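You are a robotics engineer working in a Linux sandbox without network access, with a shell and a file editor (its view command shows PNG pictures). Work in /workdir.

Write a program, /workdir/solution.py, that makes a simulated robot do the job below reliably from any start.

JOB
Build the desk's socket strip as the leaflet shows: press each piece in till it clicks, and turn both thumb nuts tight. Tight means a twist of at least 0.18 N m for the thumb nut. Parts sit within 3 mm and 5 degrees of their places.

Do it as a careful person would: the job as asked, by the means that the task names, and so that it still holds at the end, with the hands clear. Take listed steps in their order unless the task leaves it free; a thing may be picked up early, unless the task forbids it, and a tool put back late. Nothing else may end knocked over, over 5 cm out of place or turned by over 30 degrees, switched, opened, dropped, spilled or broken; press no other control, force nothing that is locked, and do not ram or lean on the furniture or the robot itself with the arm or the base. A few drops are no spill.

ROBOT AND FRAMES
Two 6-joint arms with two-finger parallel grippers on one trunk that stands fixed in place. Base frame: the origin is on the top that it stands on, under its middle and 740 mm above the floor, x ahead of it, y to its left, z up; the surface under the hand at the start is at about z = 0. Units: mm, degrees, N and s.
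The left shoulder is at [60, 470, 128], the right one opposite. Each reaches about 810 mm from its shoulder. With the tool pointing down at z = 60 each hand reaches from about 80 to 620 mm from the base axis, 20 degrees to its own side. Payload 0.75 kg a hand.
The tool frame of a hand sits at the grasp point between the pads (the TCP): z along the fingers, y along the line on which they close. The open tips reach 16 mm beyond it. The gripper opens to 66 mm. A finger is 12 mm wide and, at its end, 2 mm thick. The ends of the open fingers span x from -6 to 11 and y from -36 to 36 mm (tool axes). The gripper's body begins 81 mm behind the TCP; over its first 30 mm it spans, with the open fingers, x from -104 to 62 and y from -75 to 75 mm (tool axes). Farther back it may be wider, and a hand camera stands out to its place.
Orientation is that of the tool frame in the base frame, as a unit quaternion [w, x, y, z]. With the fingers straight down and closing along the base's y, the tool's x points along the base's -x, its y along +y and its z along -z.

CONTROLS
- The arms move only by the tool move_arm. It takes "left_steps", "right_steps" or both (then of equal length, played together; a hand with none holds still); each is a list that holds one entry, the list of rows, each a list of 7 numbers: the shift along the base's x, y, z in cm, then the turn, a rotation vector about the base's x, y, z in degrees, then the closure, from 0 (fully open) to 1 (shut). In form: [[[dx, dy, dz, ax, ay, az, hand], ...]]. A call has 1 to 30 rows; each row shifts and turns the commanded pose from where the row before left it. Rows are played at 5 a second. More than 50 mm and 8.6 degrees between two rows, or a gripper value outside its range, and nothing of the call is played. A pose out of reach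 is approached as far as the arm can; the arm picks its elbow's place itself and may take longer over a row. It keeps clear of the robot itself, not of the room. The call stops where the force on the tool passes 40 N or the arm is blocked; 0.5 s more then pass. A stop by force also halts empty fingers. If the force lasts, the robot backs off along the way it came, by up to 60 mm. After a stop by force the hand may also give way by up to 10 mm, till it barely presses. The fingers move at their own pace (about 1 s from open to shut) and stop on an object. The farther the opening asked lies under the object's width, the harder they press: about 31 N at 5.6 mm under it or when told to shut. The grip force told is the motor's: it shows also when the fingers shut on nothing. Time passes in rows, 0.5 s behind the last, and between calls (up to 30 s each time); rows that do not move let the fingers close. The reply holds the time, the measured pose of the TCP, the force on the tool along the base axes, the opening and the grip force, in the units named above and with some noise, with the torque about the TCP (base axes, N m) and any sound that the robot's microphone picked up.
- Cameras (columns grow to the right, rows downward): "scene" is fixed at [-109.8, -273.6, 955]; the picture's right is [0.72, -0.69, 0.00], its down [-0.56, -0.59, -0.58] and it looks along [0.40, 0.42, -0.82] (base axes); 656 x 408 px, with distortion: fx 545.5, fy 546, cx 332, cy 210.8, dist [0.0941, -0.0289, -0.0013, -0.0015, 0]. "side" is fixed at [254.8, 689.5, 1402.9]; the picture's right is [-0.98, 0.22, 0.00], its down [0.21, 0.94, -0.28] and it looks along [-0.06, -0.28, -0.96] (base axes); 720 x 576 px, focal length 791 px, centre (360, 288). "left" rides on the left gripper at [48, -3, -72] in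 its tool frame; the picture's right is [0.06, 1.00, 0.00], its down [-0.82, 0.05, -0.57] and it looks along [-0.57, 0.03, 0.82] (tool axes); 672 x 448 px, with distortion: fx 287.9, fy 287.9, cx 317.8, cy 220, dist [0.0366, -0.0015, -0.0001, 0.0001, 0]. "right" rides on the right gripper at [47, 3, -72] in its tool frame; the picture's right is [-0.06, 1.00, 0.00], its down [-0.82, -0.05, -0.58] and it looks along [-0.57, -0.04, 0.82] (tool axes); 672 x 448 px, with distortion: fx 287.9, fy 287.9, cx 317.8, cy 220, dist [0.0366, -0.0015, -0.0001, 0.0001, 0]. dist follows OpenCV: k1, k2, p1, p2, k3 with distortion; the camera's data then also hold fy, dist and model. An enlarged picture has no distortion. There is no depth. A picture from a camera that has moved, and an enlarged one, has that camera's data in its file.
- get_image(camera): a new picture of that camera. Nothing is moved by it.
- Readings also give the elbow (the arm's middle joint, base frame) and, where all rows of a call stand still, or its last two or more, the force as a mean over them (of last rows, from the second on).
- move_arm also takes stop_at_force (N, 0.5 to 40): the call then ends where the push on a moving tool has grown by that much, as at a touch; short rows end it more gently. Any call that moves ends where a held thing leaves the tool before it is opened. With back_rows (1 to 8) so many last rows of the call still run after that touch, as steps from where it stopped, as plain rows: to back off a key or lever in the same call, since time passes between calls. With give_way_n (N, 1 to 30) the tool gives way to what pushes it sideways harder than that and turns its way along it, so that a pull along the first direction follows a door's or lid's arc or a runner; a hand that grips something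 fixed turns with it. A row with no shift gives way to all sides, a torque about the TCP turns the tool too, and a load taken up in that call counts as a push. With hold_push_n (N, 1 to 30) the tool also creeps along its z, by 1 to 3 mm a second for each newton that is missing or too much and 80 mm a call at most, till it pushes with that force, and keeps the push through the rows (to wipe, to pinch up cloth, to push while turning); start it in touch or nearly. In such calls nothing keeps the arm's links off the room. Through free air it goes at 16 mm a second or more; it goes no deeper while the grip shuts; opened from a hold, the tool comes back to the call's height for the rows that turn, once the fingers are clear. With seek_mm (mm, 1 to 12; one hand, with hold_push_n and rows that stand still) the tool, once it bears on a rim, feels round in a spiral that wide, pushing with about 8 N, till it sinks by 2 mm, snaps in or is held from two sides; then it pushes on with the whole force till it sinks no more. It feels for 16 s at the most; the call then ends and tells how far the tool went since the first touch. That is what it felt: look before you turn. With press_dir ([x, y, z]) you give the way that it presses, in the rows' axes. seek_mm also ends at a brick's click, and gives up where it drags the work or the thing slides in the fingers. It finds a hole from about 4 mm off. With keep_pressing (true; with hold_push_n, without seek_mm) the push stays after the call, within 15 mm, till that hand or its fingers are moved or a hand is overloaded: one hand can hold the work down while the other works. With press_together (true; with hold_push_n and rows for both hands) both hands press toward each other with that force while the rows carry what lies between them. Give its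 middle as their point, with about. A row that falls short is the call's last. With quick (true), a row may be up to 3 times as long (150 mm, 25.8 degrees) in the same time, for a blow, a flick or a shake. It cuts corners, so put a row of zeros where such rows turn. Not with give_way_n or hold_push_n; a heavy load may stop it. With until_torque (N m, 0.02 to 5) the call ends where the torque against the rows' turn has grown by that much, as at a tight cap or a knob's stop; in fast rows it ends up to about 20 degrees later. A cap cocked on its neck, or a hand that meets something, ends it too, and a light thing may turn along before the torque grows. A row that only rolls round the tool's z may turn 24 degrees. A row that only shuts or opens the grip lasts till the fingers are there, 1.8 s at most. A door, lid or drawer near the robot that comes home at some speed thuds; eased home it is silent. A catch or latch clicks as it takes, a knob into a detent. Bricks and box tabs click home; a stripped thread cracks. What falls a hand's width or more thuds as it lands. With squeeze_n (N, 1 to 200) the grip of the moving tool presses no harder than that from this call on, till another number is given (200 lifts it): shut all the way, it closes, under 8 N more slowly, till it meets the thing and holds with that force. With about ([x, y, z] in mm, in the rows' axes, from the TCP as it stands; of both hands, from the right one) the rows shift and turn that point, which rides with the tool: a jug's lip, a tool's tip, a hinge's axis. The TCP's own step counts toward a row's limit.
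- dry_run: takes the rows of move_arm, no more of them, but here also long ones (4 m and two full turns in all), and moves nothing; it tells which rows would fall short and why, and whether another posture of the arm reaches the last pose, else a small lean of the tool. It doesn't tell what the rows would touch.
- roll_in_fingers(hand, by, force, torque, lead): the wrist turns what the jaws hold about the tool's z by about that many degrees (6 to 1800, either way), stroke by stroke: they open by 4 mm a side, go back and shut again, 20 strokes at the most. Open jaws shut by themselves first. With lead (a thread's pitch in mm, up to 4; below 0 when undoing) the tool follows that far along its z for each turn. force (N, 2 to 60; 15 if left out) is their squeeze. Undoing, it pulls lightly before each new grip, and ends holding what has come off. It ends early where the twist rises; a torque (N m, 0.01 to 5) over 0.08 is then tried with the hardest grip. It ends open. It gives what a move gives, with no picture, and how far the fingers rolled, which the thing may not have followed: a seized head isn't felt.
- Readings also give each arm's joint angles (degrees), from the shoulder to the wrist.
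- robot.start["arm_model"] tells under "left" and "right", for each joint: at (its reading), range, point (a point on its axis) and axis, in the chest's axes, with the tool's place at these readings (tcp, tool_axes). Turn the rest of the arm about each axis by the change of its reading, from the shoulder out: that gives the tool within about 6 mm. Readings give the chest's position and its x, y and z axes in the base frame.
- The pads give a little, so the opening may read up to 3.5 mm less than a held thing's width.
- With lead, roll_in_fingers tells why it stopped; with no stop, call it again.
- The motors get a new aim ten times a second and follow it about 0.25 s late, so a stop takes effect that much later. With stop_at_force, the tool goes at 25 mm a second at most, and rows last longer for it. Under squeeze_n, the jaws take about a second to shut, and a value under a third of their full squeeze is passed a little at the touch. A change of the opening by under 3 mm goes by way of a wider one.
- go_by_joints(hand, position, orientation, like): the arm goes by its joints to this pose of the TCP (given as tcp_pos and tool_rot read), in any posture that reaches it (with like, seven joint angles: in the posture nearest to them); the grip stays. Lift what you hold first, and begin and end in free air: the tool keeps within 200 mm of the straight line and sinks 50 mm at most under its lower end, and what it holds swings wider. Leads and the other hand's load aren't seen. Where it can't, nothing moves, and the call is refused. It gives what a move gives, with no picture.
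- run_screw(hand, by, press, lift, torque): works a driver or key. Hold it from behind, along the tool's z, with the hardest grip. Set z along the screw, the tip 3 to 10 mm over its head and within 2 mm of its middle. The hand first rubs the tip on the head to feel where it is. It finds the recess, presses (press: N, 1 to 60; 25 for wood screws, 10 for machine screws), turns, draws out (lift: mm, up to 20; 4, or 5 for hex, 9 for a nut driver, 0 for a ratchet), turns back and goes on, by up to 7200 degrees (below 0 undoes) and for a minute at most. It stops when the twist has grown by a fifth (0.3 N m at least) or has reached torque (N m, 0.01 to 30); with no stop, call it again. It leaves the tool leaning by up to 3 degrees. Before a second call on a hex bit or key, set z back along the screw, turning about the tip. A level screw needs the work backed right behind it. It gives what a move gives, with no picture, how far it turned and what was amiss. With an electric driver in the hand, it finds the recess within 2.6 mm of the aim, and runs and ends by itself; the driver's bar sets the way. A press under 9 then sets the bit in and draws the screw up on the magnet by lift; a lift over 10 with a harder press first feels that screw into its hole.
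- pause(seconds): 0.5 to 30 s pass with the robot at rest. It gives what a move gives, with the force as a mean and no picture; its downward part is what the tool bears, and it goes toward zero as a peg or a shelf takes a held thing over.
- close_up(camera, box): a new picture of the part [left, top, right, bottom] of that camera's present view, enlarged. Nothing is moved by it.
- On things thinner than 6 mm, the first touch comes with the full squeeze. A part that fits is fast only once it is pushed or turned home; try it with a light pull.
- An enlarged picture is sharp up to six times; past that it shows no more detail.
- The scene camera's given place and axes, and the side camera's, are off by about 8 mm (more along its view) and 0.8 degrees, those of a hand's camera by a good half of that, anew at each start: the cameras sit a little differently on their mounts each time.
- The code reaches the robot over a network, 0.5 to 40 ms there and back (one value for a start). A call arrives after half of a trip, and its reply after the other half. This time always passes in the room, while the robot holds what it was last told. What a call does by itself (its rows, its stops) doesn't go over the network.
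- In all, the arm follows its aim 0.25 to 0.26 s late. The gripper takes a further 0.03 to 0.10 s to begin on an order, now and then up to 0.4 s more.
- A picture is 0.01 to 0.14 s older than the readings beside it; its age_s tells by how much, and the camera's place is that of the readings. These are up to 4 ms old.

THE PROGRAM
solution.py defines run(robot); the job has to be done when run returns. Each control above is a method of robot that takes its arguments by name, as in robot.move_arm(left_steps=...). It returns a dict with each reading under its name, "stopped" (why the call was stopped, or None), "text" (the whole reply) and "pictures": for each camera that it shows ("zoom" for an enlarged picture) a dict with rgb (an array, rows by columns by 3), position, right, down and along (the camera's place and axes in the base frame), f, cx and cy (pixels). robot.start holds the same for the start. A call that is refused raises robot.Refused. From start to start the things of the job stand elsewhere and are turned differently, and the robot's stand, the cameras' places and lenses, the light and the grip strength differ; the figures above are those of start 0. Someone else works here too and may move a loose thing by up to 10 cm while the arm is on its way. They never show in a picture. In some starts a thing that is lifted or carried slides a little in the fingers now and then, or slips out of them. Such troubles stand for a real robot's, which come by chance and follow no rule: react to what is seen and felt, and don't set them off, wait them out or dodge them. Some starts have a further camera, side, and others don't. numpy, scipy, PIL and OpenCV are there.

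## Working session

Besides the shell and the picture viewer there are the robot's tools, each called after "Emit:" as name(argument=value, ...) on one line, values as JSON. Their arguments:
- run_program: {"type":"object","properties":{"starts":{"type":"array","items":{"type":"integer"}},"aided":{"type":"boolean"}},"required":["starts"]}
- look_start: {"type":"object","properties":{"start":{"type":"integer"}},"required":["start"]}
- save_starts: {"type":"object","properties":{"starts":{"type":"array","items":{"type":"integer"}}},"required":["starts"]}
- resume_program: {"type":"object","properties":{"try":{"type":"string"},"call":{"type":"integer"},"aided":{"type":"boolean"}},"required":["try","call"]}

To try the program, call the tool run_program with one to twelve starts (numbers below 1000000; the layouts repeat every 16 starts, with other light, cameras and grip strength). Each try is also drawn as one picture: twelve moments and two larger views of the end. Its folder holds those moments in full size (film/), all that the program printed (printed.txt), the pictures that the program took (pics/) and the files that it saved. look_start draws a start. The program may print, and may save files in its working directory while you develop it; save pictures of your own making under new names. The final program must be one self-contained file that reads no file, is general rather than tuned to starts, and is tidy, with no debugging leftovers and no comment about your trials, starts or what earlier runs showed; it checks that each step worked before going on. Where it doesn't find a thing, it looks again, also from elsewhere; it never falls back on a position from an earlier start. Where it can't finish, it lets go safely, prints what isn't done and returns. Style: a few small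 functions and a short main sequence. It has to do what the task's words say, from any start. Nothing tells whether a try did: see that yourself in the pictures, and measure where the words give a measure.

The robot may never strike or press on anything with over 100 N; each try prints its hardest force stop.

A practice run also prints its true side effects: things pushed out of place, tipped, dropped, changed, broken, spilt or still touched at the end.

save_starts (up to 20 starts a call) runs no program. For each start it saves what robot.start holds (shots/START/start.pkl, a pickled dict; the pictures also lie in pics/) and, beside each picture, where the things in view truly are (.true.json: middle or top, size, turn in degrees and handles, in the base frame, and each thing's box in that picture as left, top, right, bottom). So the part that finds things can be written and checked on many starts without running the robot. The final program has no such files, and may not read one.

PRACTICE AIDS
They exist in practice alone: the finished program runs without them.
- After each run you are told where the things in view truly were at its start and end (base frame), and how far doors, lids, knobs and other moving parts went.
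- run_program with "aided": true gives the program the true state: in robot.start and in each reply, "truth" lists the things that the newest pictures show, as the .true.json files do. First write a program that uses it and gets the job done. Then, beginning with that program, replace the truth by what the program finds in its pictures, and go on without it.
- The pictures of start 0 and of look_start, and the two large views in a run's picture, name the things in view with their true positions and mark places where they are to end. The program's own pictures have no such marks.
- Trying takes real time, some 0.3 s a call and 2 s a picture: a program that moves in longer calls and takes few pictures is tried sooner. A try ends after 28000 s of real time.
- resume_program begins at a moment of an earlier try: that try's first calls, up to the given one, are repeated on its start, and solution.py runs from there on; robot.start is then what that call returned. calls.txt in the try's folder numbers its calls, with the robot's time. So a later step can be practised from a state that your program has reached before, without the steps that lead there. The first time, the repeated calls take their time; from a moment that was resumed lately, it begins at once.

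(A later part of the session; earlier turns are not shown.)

Emit:
run_program(starts=[222,238,202,191,192,193,195,197,198,199,203,200])

```text
start 222: the program ran to its end; ended at 1552 s after 1014 calls; force stops 0; side effects: none; picture: runs/047_start222/film.png
truly, at the start (base frame, mm): socket trough middle [330.0, 134.0, 26.0], turned 92.0 degrees; face frame middle [405.0, 170.0, 8.0], turned -90.0 degrees; black switch module middle [486.0, 361.0, 19.0], turned 69.0 degrees; grey fuse module middle [147.0, 270.0, 17.0], turned 95.0 degrees; white socket module middle [591.0, 433.0, 17.0], turned 5.0 degrees; red socket module middle [264.0, 392.0, 17.0], turned -22.0 degrees; green charging module middle [194.0, 138.0, 17.0], turned -42.0 degrees; blue network module middle [345.0, 413.0, 17.0], turned -42.0 degrees; thumb nut middle [184.0, -156.0, 8.0], turned 125.0 degrees; yellow network insert middle [357.0, -148.0, 15.0], turned -172.0 degrees; thumb nut middle [543.0, -110.0, 8.0], turned 150.0 degrees; yellow network insert middle [433.0, -167.0, 15.0], turned -60.0 degrees; white charger middle [164.0, 29.0, 12.0], turned -125.0 degrees; black charger middle [527.0, -238.0, 12.0], turned -60.0 degrees; orange fuse carrier middle [639.0, -83.0, 15.0], turned -139.0 degrees; red spray head middle [251.0, -290.0, 37.0], turned -90.0 degrees
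truly, at the end (base frame, mm): socket trough middle [319.0, 126.0, 26.0], turned 88.0 degrees; face frame middle [319.0, 126.0, 32.0], turned 88.0 degrees; black switch module middle [314.0, 3.0, 27.0], turned 88.0 degrees; grey fuse module middle [316.0, 53.0, 25.0], turned 88.0 degrees; white socket module middle [318.0, 101.0, 25.0], turned 88.0 degrees; red socket module middle [320.0, 151.0, 25.0], turned -93.0 degrees; green charging module middle [322.0, 199.0, 25.0], turned -92.0 degrees; blue network module middle [324.0, 248.0, 25.0], turned -93.0 degrees; thumb nut middle [312.0, -42.0, 48.0], turned 48.0 degrees; yellow network insert middle [325.0, 259.0, 41.0], turned 87.0 degrees; thumb nut middle [326.0, 294.0, 48.0], turned -43.0 degrees; yellow network insert middle [323.0, 237.0, 41.0], turned -94.0 degrees; white charger middle [318.0, 101.0, 52.0], turned 88.0 degrees; black charger middle [320.0, 151.0, 57.0], turned 87.0 degrees; orange fuse carrier middle [316.0, 53.0, 41.0], turned 80.0 degrees; red label bottle middle [330.0, -378.0, 67.0], turned -90.0 degrees
Trouble: the black switch module is not where it was.
Trouble: the fingers did not get down around the yellow network insert.
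Trouble: the fingers did not get down around the yellow network insert.
Trouble: the fingers did not get down around the yellow network insert.
The socket strip is built.

start 238: the program ran to its end; ended at 50 s after 49 calls; force stops 0; side effects: none; picture: runs/047_start238/film.png
truly, at the start (base frame, mm): socket trough middle [330.0, 134.0, 26.0], turned 92.0 degrees; face frame middle [405.0, 170.0, 8.0], turned -90.0 degrees; black switch module middle [486.0, 361.0, 19.0], turned 69.0 degrees; grey fuse module middle [147.0, 270.0, 17.0], turned 95.0 degrees; white socket module middle [591.0, 433.0, 17.0], turned 5.0 degrees; red socket module middle [264.0, 392.0, 17.0], turned -22.0 degrees; green charging module middle [194.0, 138.0, 17.0], turned -42.0 degrees; blue network module middle [345.0, 413.0, 17.0], turned -42.0 degrees; thumb nut middle [184.0, -156.0, 8.0], turned 125.0 degrees; yellow network insert middle [357.0, -148.0, 15.0], turned -172.0 degrees; thumb nut middle [543.0, -110.0, 8.0], turned 150.0 degrees; yellow network insert middle [433.0, -167.0, 15.0], turned -60.0 degrees; white charger middle [164.0, 29.0, 12.0], turned -125.0 degrees; black charger middle [527.0, -238.0, 12.0], turned -60.0 degrees; orange fuse carrier middle [639.0, -83.0, 15.0], turned -139.0 degrees; red spray head middle [251.0, -290.0, 37.0], turned -90.0 degrees
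truly, at the end (base frame, mm): socket trough middle [330.0, 134.0, 26.0], turned 92.0 degrees; face frame middle [405.0, 170.0, 8.0], turned -90.0 degrees; black switch module middle [486.0, 361.0, 19.0], turned 69.0 degrees; grey fuse module middle [147.0, 270.0, 17.0], turned 95.0 degrees; white socket module middle [591.0, 433.0, 17.0], turned 5.0 degrees; red socket module middle [264.0, 392.0, 17.0], turned -22.0 degrees; green charging module middle [194.0, 138.0, 17.0], turned -42.0 degrees; blue network module middle [345.0, 413.0, 17.0], turned -42.0 degrees; thumb nut middle [184.0, -156.0, 8.0], turned 125.0 degrees; yellow network insert middle [357.0, -148.0, 15.0], turned -172.0 degrees; thumb nut middle [543.0, -110.0, 8.0], turned 150.0 degrees; yellow network insert middle [433.0, -167.0, 15.0], turned -60.0 degrees; white charger middle [164.0, 29.0, 12.0], turned -125.0 degrees; black charger middle [527.0, -238.0, 12.0], turned -60.0 degrees; orange fuse carrier middle [639.0, -83.0, 15.0], turned -139.0 degrees; red spray head middle [251.0, -290.0, 37.0], turned -90.0 degrees
Trouble: the right arm was stopped: stopped in row 9 (right hand): the arm was blocked; the commanded pose is now the measured one.
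Trouble: the right arm fell short.
Trouble: the right arm fell short.
Trouble: the right arm fell short.
Trouble: the right arm fell short.
Trouble: the right arm fell short.
Trouble: the right arm fell short.
Trouble: the right arm fell short.
Trouble: the right arm fell short.
Trouble: the right arm fell short.
Trouble: the right arm fell short.
Trouble: the right arm fell short.
Trouble: the right arm fell short.
Trouble: the right arm fell short.
Trouble: the right arm fell short.
Trouble: the right arm fell short.
Trouble: the right arm fell short.
Trouble: the right arm fell short.
Trouble: the right arm fell short.
Trouble: the right arm fell short.
Trouble: the right arm fell short.
Not fitted: black switch module, grey fuse module, white socket module, red socket module, green charging module, blue network module, face frame, thumb nut, thumb nut, yellow network insert, yellow network insert, orange fuse carrier, white charger, black charger.

start 202: the program ran to its end; ended at 1360 s after 842 calls; force stops 0; side effects: none; picture: runs/047_start202/film.png
truly, at the start (base frame, mm): socket trough middle [177.0, 72.0, 26.0], turned 118.0 degrees; face frame middle [410.0, 127.0, 8.0], turned -111.0 degrees; black switch module middle [252.0, 311.0, 19.0], turned -43.0 degrees; grey fuse module middle [527.0, 373.0, 17.0], turned 105.0 degrees; white socket module middle [623.0, 430.0, 17.0], turned -124.0 degrees; red socket module middle [450.0, 361.0, 17.0], turned -86.0 degrees; green charging module middle [382.0, 391.0, 17.0], turned -13.0 degrees; blue network module middle [137.0, 330.0, 17.0], turned -123.0 degrees; thumb nut middle [140.0, -153.0, 8.0], turned 153.0 degrees; yellow network insert middle [507.0, -128.0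, 15.0], turned -73.0 degrees; thumb nut middle [405.0, -217.0, 8.0], turned -166.0 degrees; yellow network insert middle [349.0, -180.0, 15.0], turned 167.0 degrees; white charger middle [323.0, -270.0, 12.0], turned 32.0 degrees; black charger middle [564.0, -248.0, 12.0], turned 111.0 degrees; orange fuse carrier middle [493.0, -85.0, 15.0], turned -96.0 degrees; leaflet middle [629.0, 120.0, 133.0], turned -90.0 degrees
truly, at the end (base frame, mm): socket trough middle [176.0, 73.0, 26.0], turned 119.0 degrees; face frame middle [176.0, 73.0, 32.0], turned 119.0 degrees; black switch module middle [235.0, -34.0, 27.0], turned -61.0 degrees; grey fuse module middle [212.0, 8.0, 25.0], turned 119.0 degrees; white socket module middle [188.0, 51.0, 25.0], turned 118.0 degrees; red socket module middle [164.0, 94.0, 25.0], turned -62.0 degrees; green charging module middle [141.0, 137.0, 25.0], turned -61.0 degrees; blue network module middle [117.0, 180.0, 25.0], turned 119.0 degrees; thumb nut middle [257.0, -74.0, 48.0], turned 47.0 degrees; yellow network insert middle [123.0, 171.0, 41.0], turned -61.0 degrees; thumb nut middle [95.0, 220.0, 48.0], turned -26.0 degrees; yellow network insert middle [112.0, 190.0, 41.0], turned 120.0 degrees; white charger middle [188.0, 51.0, 52.0], turned 118.0 degrees; black charger middle [164.0, 95.0, 58.0], turned -62.0 degrees; orange fuse carrier middle [212.0, 8.0, 41.0], turned -56.0 degrees; red label bottle middle [330.0, -428.0, 67.0], turned -90.0 degrees
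Trouble: the blue network module is not where it was.
Trouble: the thumb nut did not go in.
The socket strip is built.

start 191: the simulator could not run this start; take another

start 192: the program ran to its end; ended at 1237 s after 817 calls; force stops 0; side effects: none; picture: runs/047_start192/film.png
truly, at the start (base frame, mm): socket trough middle [287.0, 245.0, 26.0], turned -91.0 degrees; face frame middle [378.0, 228.0, 8.0], turned -92.0 degrees; black switch module middle [179.0, 573.0, 19.0], turned 138.0 degrees; grey fuse module middle [408.0, 482.0, 17.0], turned -84.0 degrees; white socket module middle [498.0, 579.0, 17.0], turned -47.0 degrees; red socket module middle [230.0, 498.0, 17.0], turned 77.0 degrees; green charging module middle [61.0, 325.0, 17.0], turned -61.0 degrees; blue network module middle [343.0, 587.0, 17.0], turned -17.0 degrees; thumb nut middle [533.0, -42.0, 8.0], turned -21.0 degrees; yellow network insert middle [200.0, 18.0, 15.0], turned -21.0 degrees; thumb nut middle [448.0, 22.0, 8.0], turned -4.0 degrees; yellow network insert middle [221.0, 88.0, 15.0], turned -22.0 degrees; white charger middle [440.0, -150.0, 12.0], turned 120.0 degrees; black charger middle [250.0, -134.0, 12.0], turned -126.0 degrees; orange fuse carrier middle [383.0, 13.0, 15.0], turned 100.0 degrees; red spray head middle [251.0, -240.0, 37.0], turned -90.0 degrees
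truly, at the end (base frame, mm): socket trough middle [268.0, 253.0, 26.0], turned -91.0 degrees; face frame middle [268.0, 254.0, 32.0], turned -91.0 degrees; black switch module middle [270.0, 376.0, 28.0], turned 89.0 degrees; grey fuse module middle [269.0, 327.0, 25.0], turned 179.0 degrees; white socket module middle [268.0, 278.0, 25.0], turned -91.0 degrees; red socket module middle [267.0, 229.0, 25.0], turned 89.0 degrees; green charging module middle [266.0, 180.0, 26.0], turned -91.0 degrees; blue network module middle [265.0, 131.0, 26.0], turned -91.0 degrees; thumb nut middle [264.0, 85.0, 48.0], turned -45.0 degrees; yellow network insert middle [265.0, 120.0, 42.0], turned -91.0 degrees; thumb nut middle [271.0, 421.0, 48.0], turned -100.0 degrees; yellow network insert middle [265.0, 142.0, 42.0], turned -91.0 degrees; white charger middle [268.0, 278.0, 52.0], turned -91.0 degrees; black charger middle [267.0, 228.0, 58.0], turned -91.0 degrees; orange fuse carrier middle [269.0, 327.0, 42.0], turned 53.0 degrees; red label bottle middle [330.0, -328.0, 67.0], turned -90.0 degrees
The socket strip is built.

start 193: the program ran to its end; ended at 1249 s after 847 calls; force stops 0; side effects: none; picture: runs/047_start193/film.png
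truly, at the start (base frame, mm): socket trough middle [310.0, 85.0, 26.0], turned -92.0 degrees; face frame middle [438.0, 175.0, 8.0], turned -87.0 degrees; black switch module middle [74.0, 229.0, 19.0], turned -60.0 degrees; grey fuse module middle [584.0, 387.0, 17.0], turned 56.0 degrees; white socket module middle [236.0, 387.0, 17.0], turned 133.0 degrees; red socket module middle [428.0, 453.0, 17.0], turned -35.0 degrees; green charging module middle [167.0, 136.0, 17.0], turned 143.0 degrees; blue network module middle [313.0, 379.0, 17.0], turned -81.0 degrees; thumb nut middle [506.0, -232.0, 8.0], turned 94.0 degrees; yellow network insert middle [184.0, -123.0, 15.0], turned 7.0 degrees; thumb nut middle [455.0, -76.0, 8.0], turned 158.0 degrees; yellow network insert middle [103.0, -191.0, 15.0], turned -100.0 degrees; white charger middle [442.0, -249.0, 12.0], turned -161.0 degrees; black charger middle [220.0, -5.0, 12.0], turned 174.0 degrees; orange fuse carrier middle [92.0, 84.0, 15.0], turned -119.0 degrees; red spray head middle [251.0, -340.0, 37.0], turned -90.0 degrees
truly, at the end (base frame, mm): socket trough middle [307.0, 82.0, 26.0], turned -92.0 degrees; face frame middle [307.0, 83.0, 32.0], turned -92.0 degrees; black switch module middle [312.0, 205.0, 27.0], turned -92.0 degrees; grey fuse module middle [310.0, 156.0, 25.0], turned 88.0 degrees; white socket module middle [308.0, 107.0, 25.0], turned 88.0 degrees; red socket module middle [306.0, 58.0, 25.0], turned -92.0 degrees; green charging module middle [304.0, 9.0, 25.0], turned 87.0 degrees; blue network module middle [302.0, -40.0, 25.0], turned 88.0 degrees; thumb nut middle [300.0, -86.0, 48.0], turned -162.0 degrees; yellow network insert middle [301.0, -51.0,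 42.0], turned 87.0 degrees; thumb nut middle [314.0, 250.0, 48.0], turned -103.0 degrees; yellow network insert middle [302.0, -29.0, 41.0], turned -91.0 degrees; white charger middle [308.0, 107.0, 52.0], turned 88.0 degrees; black charger middle [306.0, 57.0, 58.0], turned 88.0 degrees; orange fuse carrier middle [310.0, 156.0, 41.0], turned -145.0 degrees; red label bottle middle [330.0, -428.0, 67.0], turned -90.0 degrees
The socket strip is built.

start 195: the program ran to its end; ended at 1206 s after 808 calls; force stops 0; side effects: none; picture: runs/047_start195/film.png
truly, at the start (base frame, mm): socket trough middle [222.0, 153.0, 26.0], turned -96.0 degrees; face frame middle [334.0, 169.0, 8.0], turned -87.0 degrees; black switch module middle [426.0, 373.0, 19.0], turned 171.0 degrees; grey fuse module middle [186.0, 393.0, 17.0], turned -93.0 degrees; white socket module middle [535.0, 451.0, 17.0], turned -144.0 degrees; red socket module middle [395.0, 449.0, 17.0], turned 77.0 degrees; green charging module middle [81.0, 303.0, 17.0], turned -79.0 degrees; blue network module middle [293.0, 451.0, 17.0], turned -130.0 degrees; thumb nut middle [106.0, 49.0, 8.0], turned 141.0 degrees; yellow network insert middle [93.0, -65.0, 15.0], turned 22.0 degrees; thumb nut middle [342.0, -164.0, 8.0], turned 84.0 degrees; yellow network insert middle [291.0, -220.0, 15.0], turned 144.0 degrees; white charger middle [132.0, -187.0, 12.0], turned -18.0 degrees; black charger middle [437.0, -159.0, 12.0], turned 49.0 degrees; orange fuse carrier middle [428.0, 189.0, 15.0], turned 16.0 degrees; blue label bottle middle [370.0, -378.0, 67.0], turned -90.0 degrees
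truly, at the end (base frame, mm): socket trough middle [212.0, 153.0, 26.0], turned -94.0 degrees; face frame middle [212.0, 152.0, 32.0], turned -94.0 degrees; black switch module middle [220.0, 275.0, 27.0], turned 86.0 degrees; grey fuse module middle [217.0, 226.0, 25.0], turned 176.0 degrees; white socket module middle [214.0, 177.0, 25.0], turned -94.0 degrees; red socket module middle [211.0, 128.0, 25.0], turned -94.0 degrees; green charging module middle [207.0, 79.0, 25.0], turned -94.0 degrees; blue network module middle [204.0, 30.0, 25.0], turned 86.0 degrees; thumb nut middle [224.0, 320.0, 48.0], turned 85.0 degrees; yellow network insert middle [205.0, 41.0, 41.0], turned -94.0 degrees; thumb nut middle [201.0, -15.0, 48.0], turned 136.0 degrees; yellow network insert middle [203.0, 19.0, 41.0], turned 86.0 degrees; white charger middle [214.0, 178.0, 52.0], turned 86.0 degrees; black charger middle [211.0, 127.0, 57.0], turned 86.0 degrees; orange fuse carrier middle [217.0, 226.0, 41.0], turned -66.0 degrees; red label bottle middle [280.0, -378.0, 67.0], turned -90.0 degrees
Trouble: the thumb nut did not go in.
The socket strip is built.

start 197: the program ran to its end; ended at 1483 s after 925 calls; force stops 0; side effects: none; picture: runs/047_start197/film.png
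truly, at the start (base frame, mm): socket trough middle [209.0, 21.0, 26.0], turned 95.0 degrees; face frame middle [390.0, 79.0, 8.0], turned -87.0 degrees; black switch module middle [213.0, 366.0, 19.0], turned 68.0 degrees; grey fuse module middle [135.0, 308.0, 17.0], turned -113.0 degrees; white socket module middle [402.0, 330.0, 17.0], turned -33.0 degrees; red socket module middle [300.0, 303.0, 17.0], turned 176.0 degrees; green charging module middle [470.0, 6.0, 17.0], turned -2.0 degrees; blue network module middle [484.0, 376.0, 17.0], turned 132.0 degrees; thumb nut middle [173.0, -204.0, 8.0], turned 108.0 degrees; yellow network insert middle [249.0, -244.0, 15.0], turned 136.0 degrees; thumb nut middle [301.0, -197.0, 8.0], turned -11.0 degrees; yellow network insert middle [467.0, -60.0, 15.0], turned 164.0 degrees; white charger middle [302.0, 60.0, 12.0], turned 128.0 degrees; black charger middle [631.0, -188.0, 12.0], turned -35.0 degrees; orange fuse carrier middle [493.0, 183.0, 15.0], turned 32.0 degrees; blue spray head middle [341.0, -340.0, 37.0], turned -90.0 degrees
truly, at the end (base frame, mm): socket trough middle [204.0, 6.0, 26.0], turned 92.0 degrees; face frame middle [203.0, 7.0, 32.0], turned 92.0 degrees; black switch module middle [208.0, -116.0, 27.0], turned 92.0 degrees; grey fuse module middle [207.0, -67.0, 25.0], turned 2.0 degrees; white socket module middle [205.0, -18.0, 25.0], turned -88.0 degrees; red socket module middle [203.0, 31.0, 25.0], turned 92.0 degrees; green charging module middle [201.0, 80.0, 26.0], turned -88.0 degrees; blue network module middle [199.0, 129.0, 26.0], turned 92.0 degrees; thumb nut middle [210.0, -161.0, 48.0], turned 148.0 degrees; yellow network insert middle [199.0, 118.0, 42.0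], turned -88.0 degrees; thumb nut middle [198.0, 174.0, 48.0], turned -5.0 degrees; yellow network insert middle [199.0, 140.0, 42.0], turned -88.0 degrees; white charger middle [205.0, -19.0, 53.0], turned -88.0 degrees; black charger middle [203.0, 32.0, 57.0], turned -88.0 degrees; orange fuse carrier middle [207.0, -67.0, 41.0], turned 37.0 degrees; red label bottle middle [330.0, -428.0, 67.0], turned -90.0 degrees
Trouble: the trough is not where it was.
Trouble: the trough is not where it was.
Trouble: the trough is not where it was.
Trouble: the trough is not where it was.
Trouble: the left arm was stopped: stopped in row 5 (left hand): the held thing left the tool; the commanded pose is now the measured one.
Trouble: the white charger does not sit in the fingers as it should.
Trouble: the black charger is not where it was.
The socket strip is built.

start 198: the program ran to its end; ended at 1553 s after 918 calls; force stops 0; side effects: none; picture: runs/047_start198/film.png
truly, at the start (base frame, mm): socket trough middle [305.0, 130.0, 26.0], turned -92.0 degrees; face frame middle [426.0, 106.0, 8.0], turned 84.0 degrees; black switch module middle [293.0, 388.0, 19.0], turned -113.0 degrees; grey fuse module middle [539.0, 416.0, 17.0], turned -159.0 degrees; white socket module middle [407.0, 388.0, 17.0], turned 110.0 degrees; red socket module middle [213.0, 98.0, 17.0], turned 53.0 degrees; green charging module middle [140.0, 301.0, 17.0], turned -103.0 degrees; blue network module middle [163.0, 180.0, 17.0], turned 116.0 degrees; thumb nut middle [360.0, -196.0, 8.0], turned -132.0 degrees; yellow network insert middle [476.0, -222.0, 15.0], turned 22.0 degrees; thumb nut middle [431.0, -198.0, 8.0], turned -169.0 degrees; yellow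 network insert middle [485.0, -293.0, 15.0], turned 100.0 degrees; white charger middle [58.0, -84.0, 12.0], turned -177.0 degrees; black charger middle [248.0, -195.0, 12.0], turned 157.0 degrees; orange fuse carrier middle [189.0, -124.0, 15.0], turned 175.0 degrees; red spray head middle [251.0, -340.0, 37.0], turned -90.0 degrees
truly, at the end (base frame, mm): socket trough middle [296.0, 121.0, 26.0], turned -93.0 degrees; face frame middle [296.0, 121.0, 32.0], turned 87.0 degrees; black switch module middle [302.0, 243.0, 28.0], turned -93.0 degrees; grey fuse module middle [300.0, 195.0, 25.0], turned -3.0 degrees; white socket module middle [297.0, 146.0, 26.0], turned 87.0 degrees; red socket module middle [294.0, 97.0, 25.0], turned -93.0 degrees; green charging module middle [292.0, 48.0, 25.0], turned -93.0 degrees; blue network module middle [289.0, -1.0, 25.0], turned 87.0 degrees; thumb nut middle [287.0, -47.0, 48.0], turned 159.0 degrees; yellow network insert middle [289.0, -12.0, 41.0], turned 87.0 degrees; thumb nut middle [305.0, 289.0, 48.0], turned -145.0 degrees; yellow network insert middle [290.0, 10.0, 41.0], turned -93.0 degrees; white charger middle [297.0, 147.0, 53.0], turned 87.0 degrees; black charger middle [294.0, 97.0, 57.0], turned 87.0 degrees; orange fuse carrier middle [300.0, 195.0, 41.0], turned -39.0 degrees; red label bottle middle [330.0, -428.0, 67.0], turned -90.0 degrees
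Trouble: the red socket module does not sit in the fingers as it should.
Trouble: the right arm was stopped: stopped in row 24 (right hand): the held thing left the tool; the commanded pose is now the measured one.
Trouble: the yellow network insert is not where it was.
The socket strip is built.

start 199: the program ran to its end; ended at 1249 s after 794 calls; force stops 0; side effects: none; picture: runs/047_start199/film.png
truly, at the start (base frame, mm): socket trough middle [316.0, 233.0, 26.0], turned -88.0 degrees; face frame middle [454.0, 231.0, 8.0], turned -83.0 degrees; black switch module middle [511.0, 557.0, 19.0], turned -27.0 degrees; grey fuse module middle [212.0, 528.0, 17.0], turned -134.0 degrees; white socket module middle [421.0, 483.0, 17.0], turned -146.0 degrees; red socket module middle [524.0, 472.0, 17.0], turned -155.0 degrees; green charging module middle [212.0, 217.0, 17.0], turned 169.0 degrees; blue network module middle [340.0, 554.0, 17.0], turned -95.0 degrees; thumb nut middle [92.0, 119.0, 8.0], turned 102.0 degrees; yellow network insert middle [331.0, -141.0, 15.0], turned -52.0 degrees; thumb nut middle [202.0, 146.0, 8.0], turned 167.0 degrees; yellow network insert middle [459.0, 19.0, 15.0], turned -91.0 degrees; white charger middle [112.0, -85.0, 12.0], turned -140.0 degrees; black charger middle [505.0, -124.0, 12.0], turned -162.0 degrees; orange fuse carrier middle [206.0, -34.0, 15.0], turned 114.0 degrees; blue label bottle middle [420.0, -328.0, 67.0], turned -90.0 degrees
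truly, at the end (base frame, mm): socket trough middle [310.0, 234.0, 26.0], turned -89.0 degrees; face frame middle [310.0, 233.0, 32.0], turned -89.0 degrees; black switch module middle [308.0, 356.0, 27.0], turned -89.0 degrees; grey fuse module middle [309.0, 307.0, 25.0], turned 91.0 degrees; white socket module middle [310.0, 258.0, 25.0], turned -89.0 degrees; red socket module middle [311.0, 209.0, 25.0], turned -89.0 degrees; green charging module middle [312.0, 160.0, 26.0], turned 91.0 degrees; blue network module middle [313.0, 111.0, 25.0], turned 91.0 degrees; thumb nut middle [306.0, 402.0, 48.0], turned -139.0 degrees; yellow network insert middle [313.0, 122.0, 41.0], turned 91.0 degrees; thumb nut middle [314.0, 66.0, 48.0], turned 164.0 degrees; yellow network insert middle [313.0, 100.0, 41.0], turned -88.0 degrees; white charger middle [310.0, 258.0, 52.0], turned -89.0 degrees; black charger middle [311.0, 209.0, 57.0], turned 91.0 degrees; orange fuse carrier middle [309.0, 308.0, 42.0], turned -111.0 degrees; spray caddy middle [299.0, -550.0, 21.0], turned -90.0 degrees
Trouble: the left arm was stopped: stopped in row 23 (left hand): the held thing left the tool; the commanded pose is now the measured one.
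Trouble: the red socket module is not where it was.
Trouble: the fingers did not get down around the yellow network insert.
The socket strip is built.

start 203: the program ran to its end; ended at 1263 s after 839 calls; force stops 0; side effects: none; picture: runs/047_start203/film.png
truly, at the start (base frame, mm): socket trough middle [276.0, 184.0, 26.0], turned -89.0 degrees; face frame middle [405.0, 220.0, 8.0], turned -90.0 degrees; black switch module middle [469.0, 581.0, 19.0], turned 160.0 degrees; grey fuse module middle [460.0, 476.0, 17.0], turned -107.0 degrees; white socket module middle [318.0, 471.0, 17.0], turned -18.0 degrees; red socket module middle [205.0, 439.0, 17.0], turned -13.0 degrees; green charging module middle [487.0, 363.0, 17.0], turned -177.0 degrees; blue network module middle [232.0, 557.0, 17.0], turned -71.0 degrees; thumb nut middle [353.0, -130.0, 8.0], turned 140.0 degrees; yellow network insert middle [480.0, -80.0, 15.0], turned -174.0 degrees; thumb nut middle [341.0, 188.0, 8.0], turned -64.0 degrees; yellow network insert middle [164.0, 34.0, 15.0], turned -47.0 degrees; white charger middle [480.0, 181.0, 12.0], turned 163.0 degrees; black charger middle [159.0, 211.0, 12.0], turned 141.0 degrees; orange fuse carrier middle [295.0, -115.0, 15.0], turned 45.0 degrees; blue label bottle middle [420.0, -328.0, 67.0], turned -90.0 degrees
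truly, at the end (base frame, mm): socket trough middle [265.0, 179.0, 26.0], turned -92.0 degrees; face frame middle [265.0, 178.0, 32.0], turned -91.0 degrees; black switch module middle [268.0, 301.0, 27.0], turned -92.0 degrees; grey fuse module middle [267.0, 252.0, 25.0], turned 179.0 degrees; white socket module middle [266.0, 203.0, 25.0], turned -91.0 degrees; red socket module middle [264.0, 154.0, 25.0], turned -92.0 degrees; green charging module middle [263.0, 105.0, 25.0], turned 89.0 degrees; blue network module middle [262.0, 56.0, 25.0], turned 89.0 degrees; thumb nut middle [261.0, 11.0, 48.0], turned -95.0 degrees; yellow network insert middle [262.0, 45.0, 41.0], turned 88.0 degrees; thumb nut middle [270.0, 347.0, 48.0], turned -178.0 degrees; yellow network insert middle [262.0, 67.0, 41.0], turned -91.0 degrees; white charger middle [266.0, 203.0, 52.0], turned -91.0 degrees; black charger middle [264.0, 154.0, 57.0], turned 88.0 degrees; orange fuse carrier middle [267.0, 252.0, 41.0], turned 161.0 degrees; red label bottle middle [330.0, -328.0, 67.0], turned -90.0 degrees
The socket strip is built.

start 200: the program ran to its end; ended at 1433 s after 903 calls; force stops 0; side effects: none; picture: runs/047_start200/film.png
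truly, at the start (base frame, mm): socket trough middle [296.0, 101.0, 26.0], turned -90.0 degrees; face frame middle [384.0, 129.0, 8.0], turned -86.0 degrees; black switch module middle [480.0, 314.0, 19.0], turned -158.0 degrees; grey fuse module middle [99.0, 310.0, 17.0], turned 100.0 degrees; white socket module middle [613.0, 409.0, 17.0], turned -28.0 degrees; red socket module middle [217.0, 499.0, 17.0], turned -164.0 degrees; green charging module middle [419.0, 403.0, 17.0], turned 163.0 degrees; blue network module middle [294.0, 414.0, 17.0], turned 139.0 degrees; thumb nut middle [505.0, -164.0, 8.0], turned -151.0 degrees; yellow network insert middle [465.0, 166.0, 15.0], turned 162.0 degrees; thumb nut middle [114.0, 30.0, 8.0], turned -126.0 degrees; yellow network insert middle [173.0, -60.0, 15.0], turned 173.0 degrees; white charger middle [359.0, -205.0, 12.0], turned -136.0 degrees; black charger middle [118.0, -243.0, 12.0], turned -160.0 degrees; orange fuse carrier middle [418.0, -156.0, 23.0], turned -32.0 degrees; leaflet middle [629.0, 120.0, 133.0], turned -90.0 degrees
truly, at the end (base frame, mm): socket trough middle [292.0, 103.0, 26.0], turned -90.0 degrees; face frame middle [292.0, 103.0, 32.0], turned -90.0 degrees; black switch module middle [292.0, 225.0, 28.0], turned -90.0 degrees; grey fuse module middle [292.0, 176.0, 25.0], turned 90.0 degrees; white socket module middle [292.0, 128.0, 26.0], turned -90.0 degrees; red socket module middle [292.0, 78.0, 25.0], turned -91.0 degrees; green charging module middle [291.0, 29.0, 25.0], turned 90.0 degrees; blue network module middle [291.0, -20.0, 25.0], turned 90.0 degrees; thumb nut middle [291.0, -65.0, 48.0], turned 6.0 degrees; yellow network insert middle [291.0, -9.0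, 41.0], turned -90.0 degrees; thumb nut middle [292.0, 271.0, 48.0], turned 104.0 degrees; yellow network insert middle [291.0, -31.0, 41.0], turned 90.0 degrees; white charger middle [292.0, 129.0, 53.0], turned 90.0 degrees; black charger middle [291.0, 79.0, 57.0], turned 89.0 degrees; orange fuse carrier middle [292.0, 176.0, 41.0], turned 53.0 degrees; red label bottle middle [330.0, -428.0, 67.0], turned -90.0 degrees
Trouble: the orange fuse carrier is not where it was.
Trouble: the orange fuse carrier is not where it was.
The socket strip is built.
```

```bash
cd /workdir && ls runs | tail -15 && cat runs/047_start238/printed.txt && head -60 runs/047_start238/calls.txt | cut -c1-260 && wc -l src/*
```

```text
044_start189
046_start174
046_start190
046_start206
047_start192
047_start193
047_start195
047_start197
047_start198
047_start199
047_start200
047_start202
047_start203
047_start222
047_start238
Trouble: the right arm was stopped: stopped in row 9 (right hand): the arm was blocked; the commanded pose is now the measured one.
Trouble: the right arm fell short.
Trouble: the right arm fell short.
Trouble: the right arm fell short.
Trouble: the right arm fell short.
Trouble: the right arm fell short.
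Trouble: the right arm fell short.
Trouble: the right arm fell short.
Trouble: the right arm fell short.
Trouble: the right arm fell short.
Trouble: the right arm fell short.
Trouble: the right arm fell short.
Trouble: the right arm fell short.
Trouble: the right arm fell short.
Trouble: the right arm fell short.
Trouble: the right arm fell short.
Trouble: the right arm fell short.
Trouble: the right arm fell short.
Trouble: the right arm fell short.
Trouble: the right arm fell short.
Trouble: the right arm fell short.
Not fitted: black switch module, grey fuse module, white socket module, red socket module, green charging module, blue network module, face frame, thumb nut, thumb nut, yellow network insert, yellow network insert, orange fuse carrier, white charger, black charger.
1 0.1 s close_up
2 0.1 s close_up
3 2.2 s move_arm
4 8.8 s move_arm
5 10.5 s move_arm
6 10.6 s close_up
7 13.4 s move_arm
8 14.4 s move_arm
9 15.1 s move_arm
10 16.0 s move_arm
11 17.0 s move_arm
12 17.9 s move_arm
13 18.6 s move_arm
14 19.6 s move_arm
15 20.3 s move_arm
16 21.3 s move_arm
17 22.2 s move_arm
18 23.1 s move_arm
19 23.9 s move_arm
20 24.8 s move_arm
21 25.6 s move_arm
22 26.5 s move_arm
23 27.4 s move_arm
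24 28.4 s move_arm
25 29.1 s move_arm
26 30.0 s move_arm
27 30.8 s move_arm
28 31.7 s move_arm
29 32.7 s move_arm
30 33.6 s move_arm
31 34.3 s move_arm
32 35.3 s move_arm
33 36.0 s move_arm
34 36.9 s move_arm
35 37.9 s move_arm
36 38.8 s move_arm
37 39.8 s move_arm
38 40.7 s move_arm
39 41.4 s move_arm
40 42.4 s move_arm
41 43.3 s move_arm
42 44.2 s move_arm
43 45.0 s move_arm
44 45.9 s move_arm
45 46.7 s move_arm
46 47.6 s move_arm
47 48.6 s move_arm
48 49.3 s move_arm
49 50.2 s move_arm
  171 src/a_geo.py
  224 src/b_parts.py
  204 src/c_vis.py
  202 src/d_arm.py
  278 src/e_scene.py
  107 src/f_plan.py
  100 src/g_look.py
  116 src/h_grasp.py
  366 src/i_work.py
 1768 total
```

Emit:
save_starts(starts=[238])

```text
shots/238: start.pkl, pics/000_scene.true.json, pics/000_right.true.json, pics/000_left.true.json, pics/000_side.true.json
```

```bash
cd /workdir && cat src/d_arm.py
```

```text
# ---------------------------------------------------------------- the arms

class Trouble(Exception):
    """A step did not go as planned."""


class Arm:
    """One arm. `joints` are as the motors tell them; tool poses are the true ones, as far as known."""

    LIMITS = np.array([[-150, -80, 16, -165, 16, -168], [150, 76, 138, 165, 120, 168]])
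    # What the readings may be off by: per joint, per joint and load, and from posture to posture.
    DOUBT = spread(1.5, 1.5, 1.5, 3, 3, 2, 0.01, 1, 2, 2, 2, 0.01, 1.2, 1.2, 1.2, 0.5, 0.5, 0.3)

    def __init__(self, robot, side):
        self.robot, self.side = robot, side
        model = robot.start["arm_model"][side]
        points = np.array([model["point"][1], model["point"][3], model["point"][5], model["tcp"]])
        self.shoulder = points[0] + robot.start["chest position"]
        self.links = norm(np.diff(points, axis=0), axis=1)
        self.errors, self.play = np.zeros(18), np.zeros(6)
        self.closure, self.held, self.grasp, self.width, self.pickup, self.misses = 0.0, None, None, 0, None, 0
        self.mount, self.table_tone, self.clicks = np.eye(4), None, 0
        self.dead_ends = np.zeros((0, 6))  # postures from which the robot would not go on
        self.take(robot.start)
        self.last_look = self.joints
        self.lens = View(robot.start["pictures"][side], self.camera_in_tool(robot.start["pictures"][side]))
        self.mounted = self.find_mount()

    def chain(self, joints):
        """The frames of the six joints; the last one is the tool's."""
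        frames = [pose(place=self.shoulder)]
        lengths = 0, 0, self.links[0], self.links[1], 0, self.links[2]
        for axis, length, angle in zip("zyyzyz", lengths, np.moveaxis(joints, -1, 0)):
            frames.append(frames[-1] @ shift(z=length) @ turn(axis, angle))
        return frames[1:]

    def solve(self, tool):
        """The joint angles for a tool pose, or for an array of them."""
        upper, fore, hand = self.links
        x, y, z = np.moveaxis(tool[..., :3, 3] - hand * tool[..., :3, 2] - self.shoulder, -1, 0)
        elbow = np.arccos(np.clip((x * x + y * y + z * z - upper ** 2 - fore ** 2) / (2 * upper * fore), -1, 1))
        lean = np.arctan2(np.hypot(x, y), z) - np.arctan2(fore * np.sin(elbow), upper + fore * np.cos(elbow))
        base = np.arctan2(y, x)
        rest = turn("y", -np.degrees(lean + elbow)) @ turn("z", -np.degrees(base)) @ tool
        wrist = (np.arctan2(rest[..., 1, 2], rest[..., 0, 2]), np.radians(tilt(rest)),
                 np.arctan2(rest[..., 2, 1], -rest[..., 2, 0]))
        return np.degrees(np.stack([base, lean, elbow, *wrist], -1))

    def effects(self, joints):
        """How each of the errors moves the tool in this posture."""
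        frames = np.array(self.chain(joints))
        axes, origins = frames[range(6), :3, [2, 1, 1, 2, 1, 2]], frames[:, :3, 3]
        moves = np.c_[np.radians(np.cross(axes, origins[5] - origins)), axes].T
        loads = np.cross(axes, apply(frames[5], [0, 0, -120]) - origins)[:, 2] / 300
        return np.c_[moves, moves * loads, np.eye(6)]

    def tool_at(self, joints):
        return nudge(self.chain(joints)[5], self.effects(joints) @ self.errors)

    def joints_for(self, tool):
        joints = self.solve(tool)
        for _ in range(3):
            joints = self.solve(nudge(tool, -self.effects(joints) @ self.errors))
        return joints

    @property
    def tool(self):
        return self.tool_at(self.joints)

    @property
    def empty(self):
        """Whether the fingers have shut past what they were holding."""
        return self.gap < max(self.width - 6, 1.5)

    def take(self, reply):
        """Takes in the readings of a reply."""
        w, x, y, z = reply[self.side + "_tool_rot"]
        self.reading = pose(Rotation.from_quat([x, y, z, w]).as_matrix(), reply[self.side + "_tcp_pos"])
        self.joints, self.gap = self.solve(self.reading), reply[self.side + "_finger_gap"]
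        self.force = np.array(reply[self.side + "_contact_force"])
        self.twist = -self.reading[:3, 2] @ reply[self.side + "_wrist_torque"]
        heard = str(reply.get("heard"))
        self.clicks += ("snap" in heard or "click" in heard) - ("pop" in heard)
        if reply.get("stopped"):
            self.play = np.zeros(6)
        return reply

    def camera_in_tool(self, picture):
        axes = Rotation.from_matrix(np.c_[picture["right"], picture["down"], picture["along"]]).as_matrix()
        return self.mount @ inv(self.reading) @ pose(axes, picture["position"])

    def photograph(self, points=None):
        """A picture enlarged on these points of the tool frame, and the camera's pose in that frame."""
        corner, size = np.zeros(2), self.lens.size
        if points is not None:
            pixels = self.lens.project(points).clip(0, size)
            size = size * np.clip((np.ptp(pixels, axis=0) / size).max(), 0.2, 1)
            corner = ((pixels.min(0) + pixels.max(0) - size) / 2).clip(0, self.lens.size - size)
        reply = self.robot.close_up(camera=self.side, box=[int(n) for n in (*corner, *(corner + size))])
        return reply["pictures"]["zoom"], self.camera_in_tool(reply["pictures"]["zoom"])

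    def find_mount(self):
        """Works out from the open fingers in the picture where the camera really sits."""
        view = View(*self.photograph())
        guesses = [pose(place=view.camera[:3, 2] * depth) for depth in range(-15, 16, 3)]
        fit = locate(view, fingers(66), guesses, spread(6, 6, 6, 0.2, 0.2, 0.2))
        if fit and fit.score > 0.8:
            self.mount, self.lens.camera = inv(fit.pose), inv(fit.pose) @ self.lens.camera
        return bool(fit and fit.score > 0.8)

    def send(self, steps, **options):
        rows = [[*(step[:3] / 10).tolist(), *step[3:].tolist(), self.closure] for step in steps]
        return self.take(self.robot.move_arm(**{self.side + "_steps": [rows]}, **options))

    def aim(self, joints):
        """The pose to ask for, so that the joints come to rest at these angles despite their friction."""
        out = 0.0028 * norm(self.chain(joints)[4][:2, 3] - self.shoulder[:2])
        return self.chain(joints + self.play * [0.12, 0.75 * out, 0.2, 0.2, 0.15, 0.1] - [0, out, 0, 0, 0, 0])[5]

    def follow(self, path, **options):
        """Moves through a list of postures, one a row. Raises Trouble if the arm is stopped."""
        steps, last, aim = [], self.joints, self.aim(self.joints)
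        for joints in path:
            self.play = np.clip(self.play + (joints - last) / 0.02, -1, 1)
            last, before, aim = joints, aim, self.aim(joints)
            step = step_to(aim, before)
            pieces = int(max(norm(step[:3]) / 49, norm(step[3:]) / 8.5)) + 1
            steps += [step / pieces] * pieces
        steps.append(np.zeros(6))
        for first in range(0, len(steps), 30):
            reply = self.send(steps[first:first + 30], **options)
            if reply["stopped"]:
                raise Trouble(f"the {self.side} arm was stopped: {reply['stopped']}")
        self.check_reach(reply["text"], step_to(self.chain(last)[5], self.reading))

    def check_reach(self, told, miss):
        if "out of reach" in told and norm(miss) > 6:
            self.dead_ends = np.r_[self.dead_ends, [self.joints]]
            raise Trouble(f"the {self.side} arm fell short")

    def glide(self, *goals, pace=12, **options):
        """Moves the tool in straight lines, `pace` mm a row."""
        path, start = [], self.tool
        for goal in goals:
            step = step_to(goal, start)
            count = int(max(norm(step[:3]) / pace, norm(step[3:]) / 5)) + 1
            path += [self.joints_for(nudge(start, step * (k + 1) / count)) for k in range(count)]
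            start = goal
        if (abs(np.diff([self.joints] + path, axis=0)) > 40).any():
            raise Trouble(f"the {self.side} wrist cannot follow")
        self.follow(path, **options)

    def inch(self, goal, within=0.7):
        """Closes in on a pose from above, in steps that the joints' friction lets through without overshoot.

        Ends when the pads, or the corners of what is held, have got there, or at a touch. Gives the distance left.
        """
        marks = apply(inv(self.grasp), self.held.shape.corners) if self.held else rect(0, self.gap) @ np.eye(2, 3) + PAD
        drop, force, told = max(self.tool[2, 3] - goal[2, 3], 0) + 8, self.force, ""
        for _ in range(12):
            miss, step = apply(goal, marks) - apply(self.tool, marks), step_to(goal, self.tool)
            if norm(miss[:, :2], axis=1).max() < within and step[2] > -1.2 or norm(self.force - force) > 12:
                break
            step[2] = np.clip(step[2], -min(drop, 4), 0)
            drop += step[2]
            reply = self.send([step / max(1, norm(step[:2]) / 8, norm(step[3:]) / 4)])
            told += reply["text"]
            if reply["stopped"]:
                raise Trouble(f"the {self.side} arm was stopped: {reply['stopped']}")
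        self.check_reach(told, step_to(goal, self.tool))
        return norm(step_to(goal, self.tool)[:3])

    def roll(self, angle, pace, **options):
        """Turns the last joint alone, `pace` degrees a row. Gives the reason if that ends early."""
        count = int(abs(angle) / pace) + 1
        step = np.r_[0, 0, 0, self.aim(self.joints)[:3, 2] * angle / count]
        return self.send([step] * count + [np.zeros(6)], **options)["stopped"]

    def grip(self, gap, wait=True):
        self.closure = float(np.clip(1 - gap / 66, 0, 1))
        if wait:
            self.send([np.zeros(6)] * 2)

    def press(self, force, **options):
        """Presses straight down, and then takes the load off again."""
        self.send([np.zeros(6)] * 15, hold_push_n=force, press_dir=[0, 0, -1], **options)
        self.send([np.zeros(6)] * 10, hold_push_n=1, press_dir=[0, 0, -1])

    def ease(self, tools):
        """How awkward tool poses are for this arm; infinite where it cannot take them."""
        joints = self.solve(tools) - self.errors[:6]
        margin = np.minimum(joints - self.LIMITS[0], self.LIMITS[1] - joints)
        body = hand_balls(66)[:15]
        lowest = (tools[..., 2, :3] @ body[:, :3].T + tools[..., 2, 3:] - body[:, 3]).min(-1)
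        outward = tools[..., :2, 3] - 60 * tools[..., :2, 2] - self.shoulder[:2]
        off_mount = norm(outward, axis=-1) > np.clip(
            145 + 50 * abs((unit(outward) * tools[..., :2, 1]).sum(-1)), 156, 180)
        cost = 3 * np.exp(-abs(margin) / 10).sum(-1) + ((180 - tilt(tools)) / 25) ** 2 + 6 * np.exp(-abs(lowest) / 8)
        cost += 30 * (norm(joints[..., None, :] - self.dead_ends, axis=-1) < 15).any(-1)
        return np.where((margin.min(-1) > 0) & (lowest > 4) & off_mount, cost, np.inf)
```

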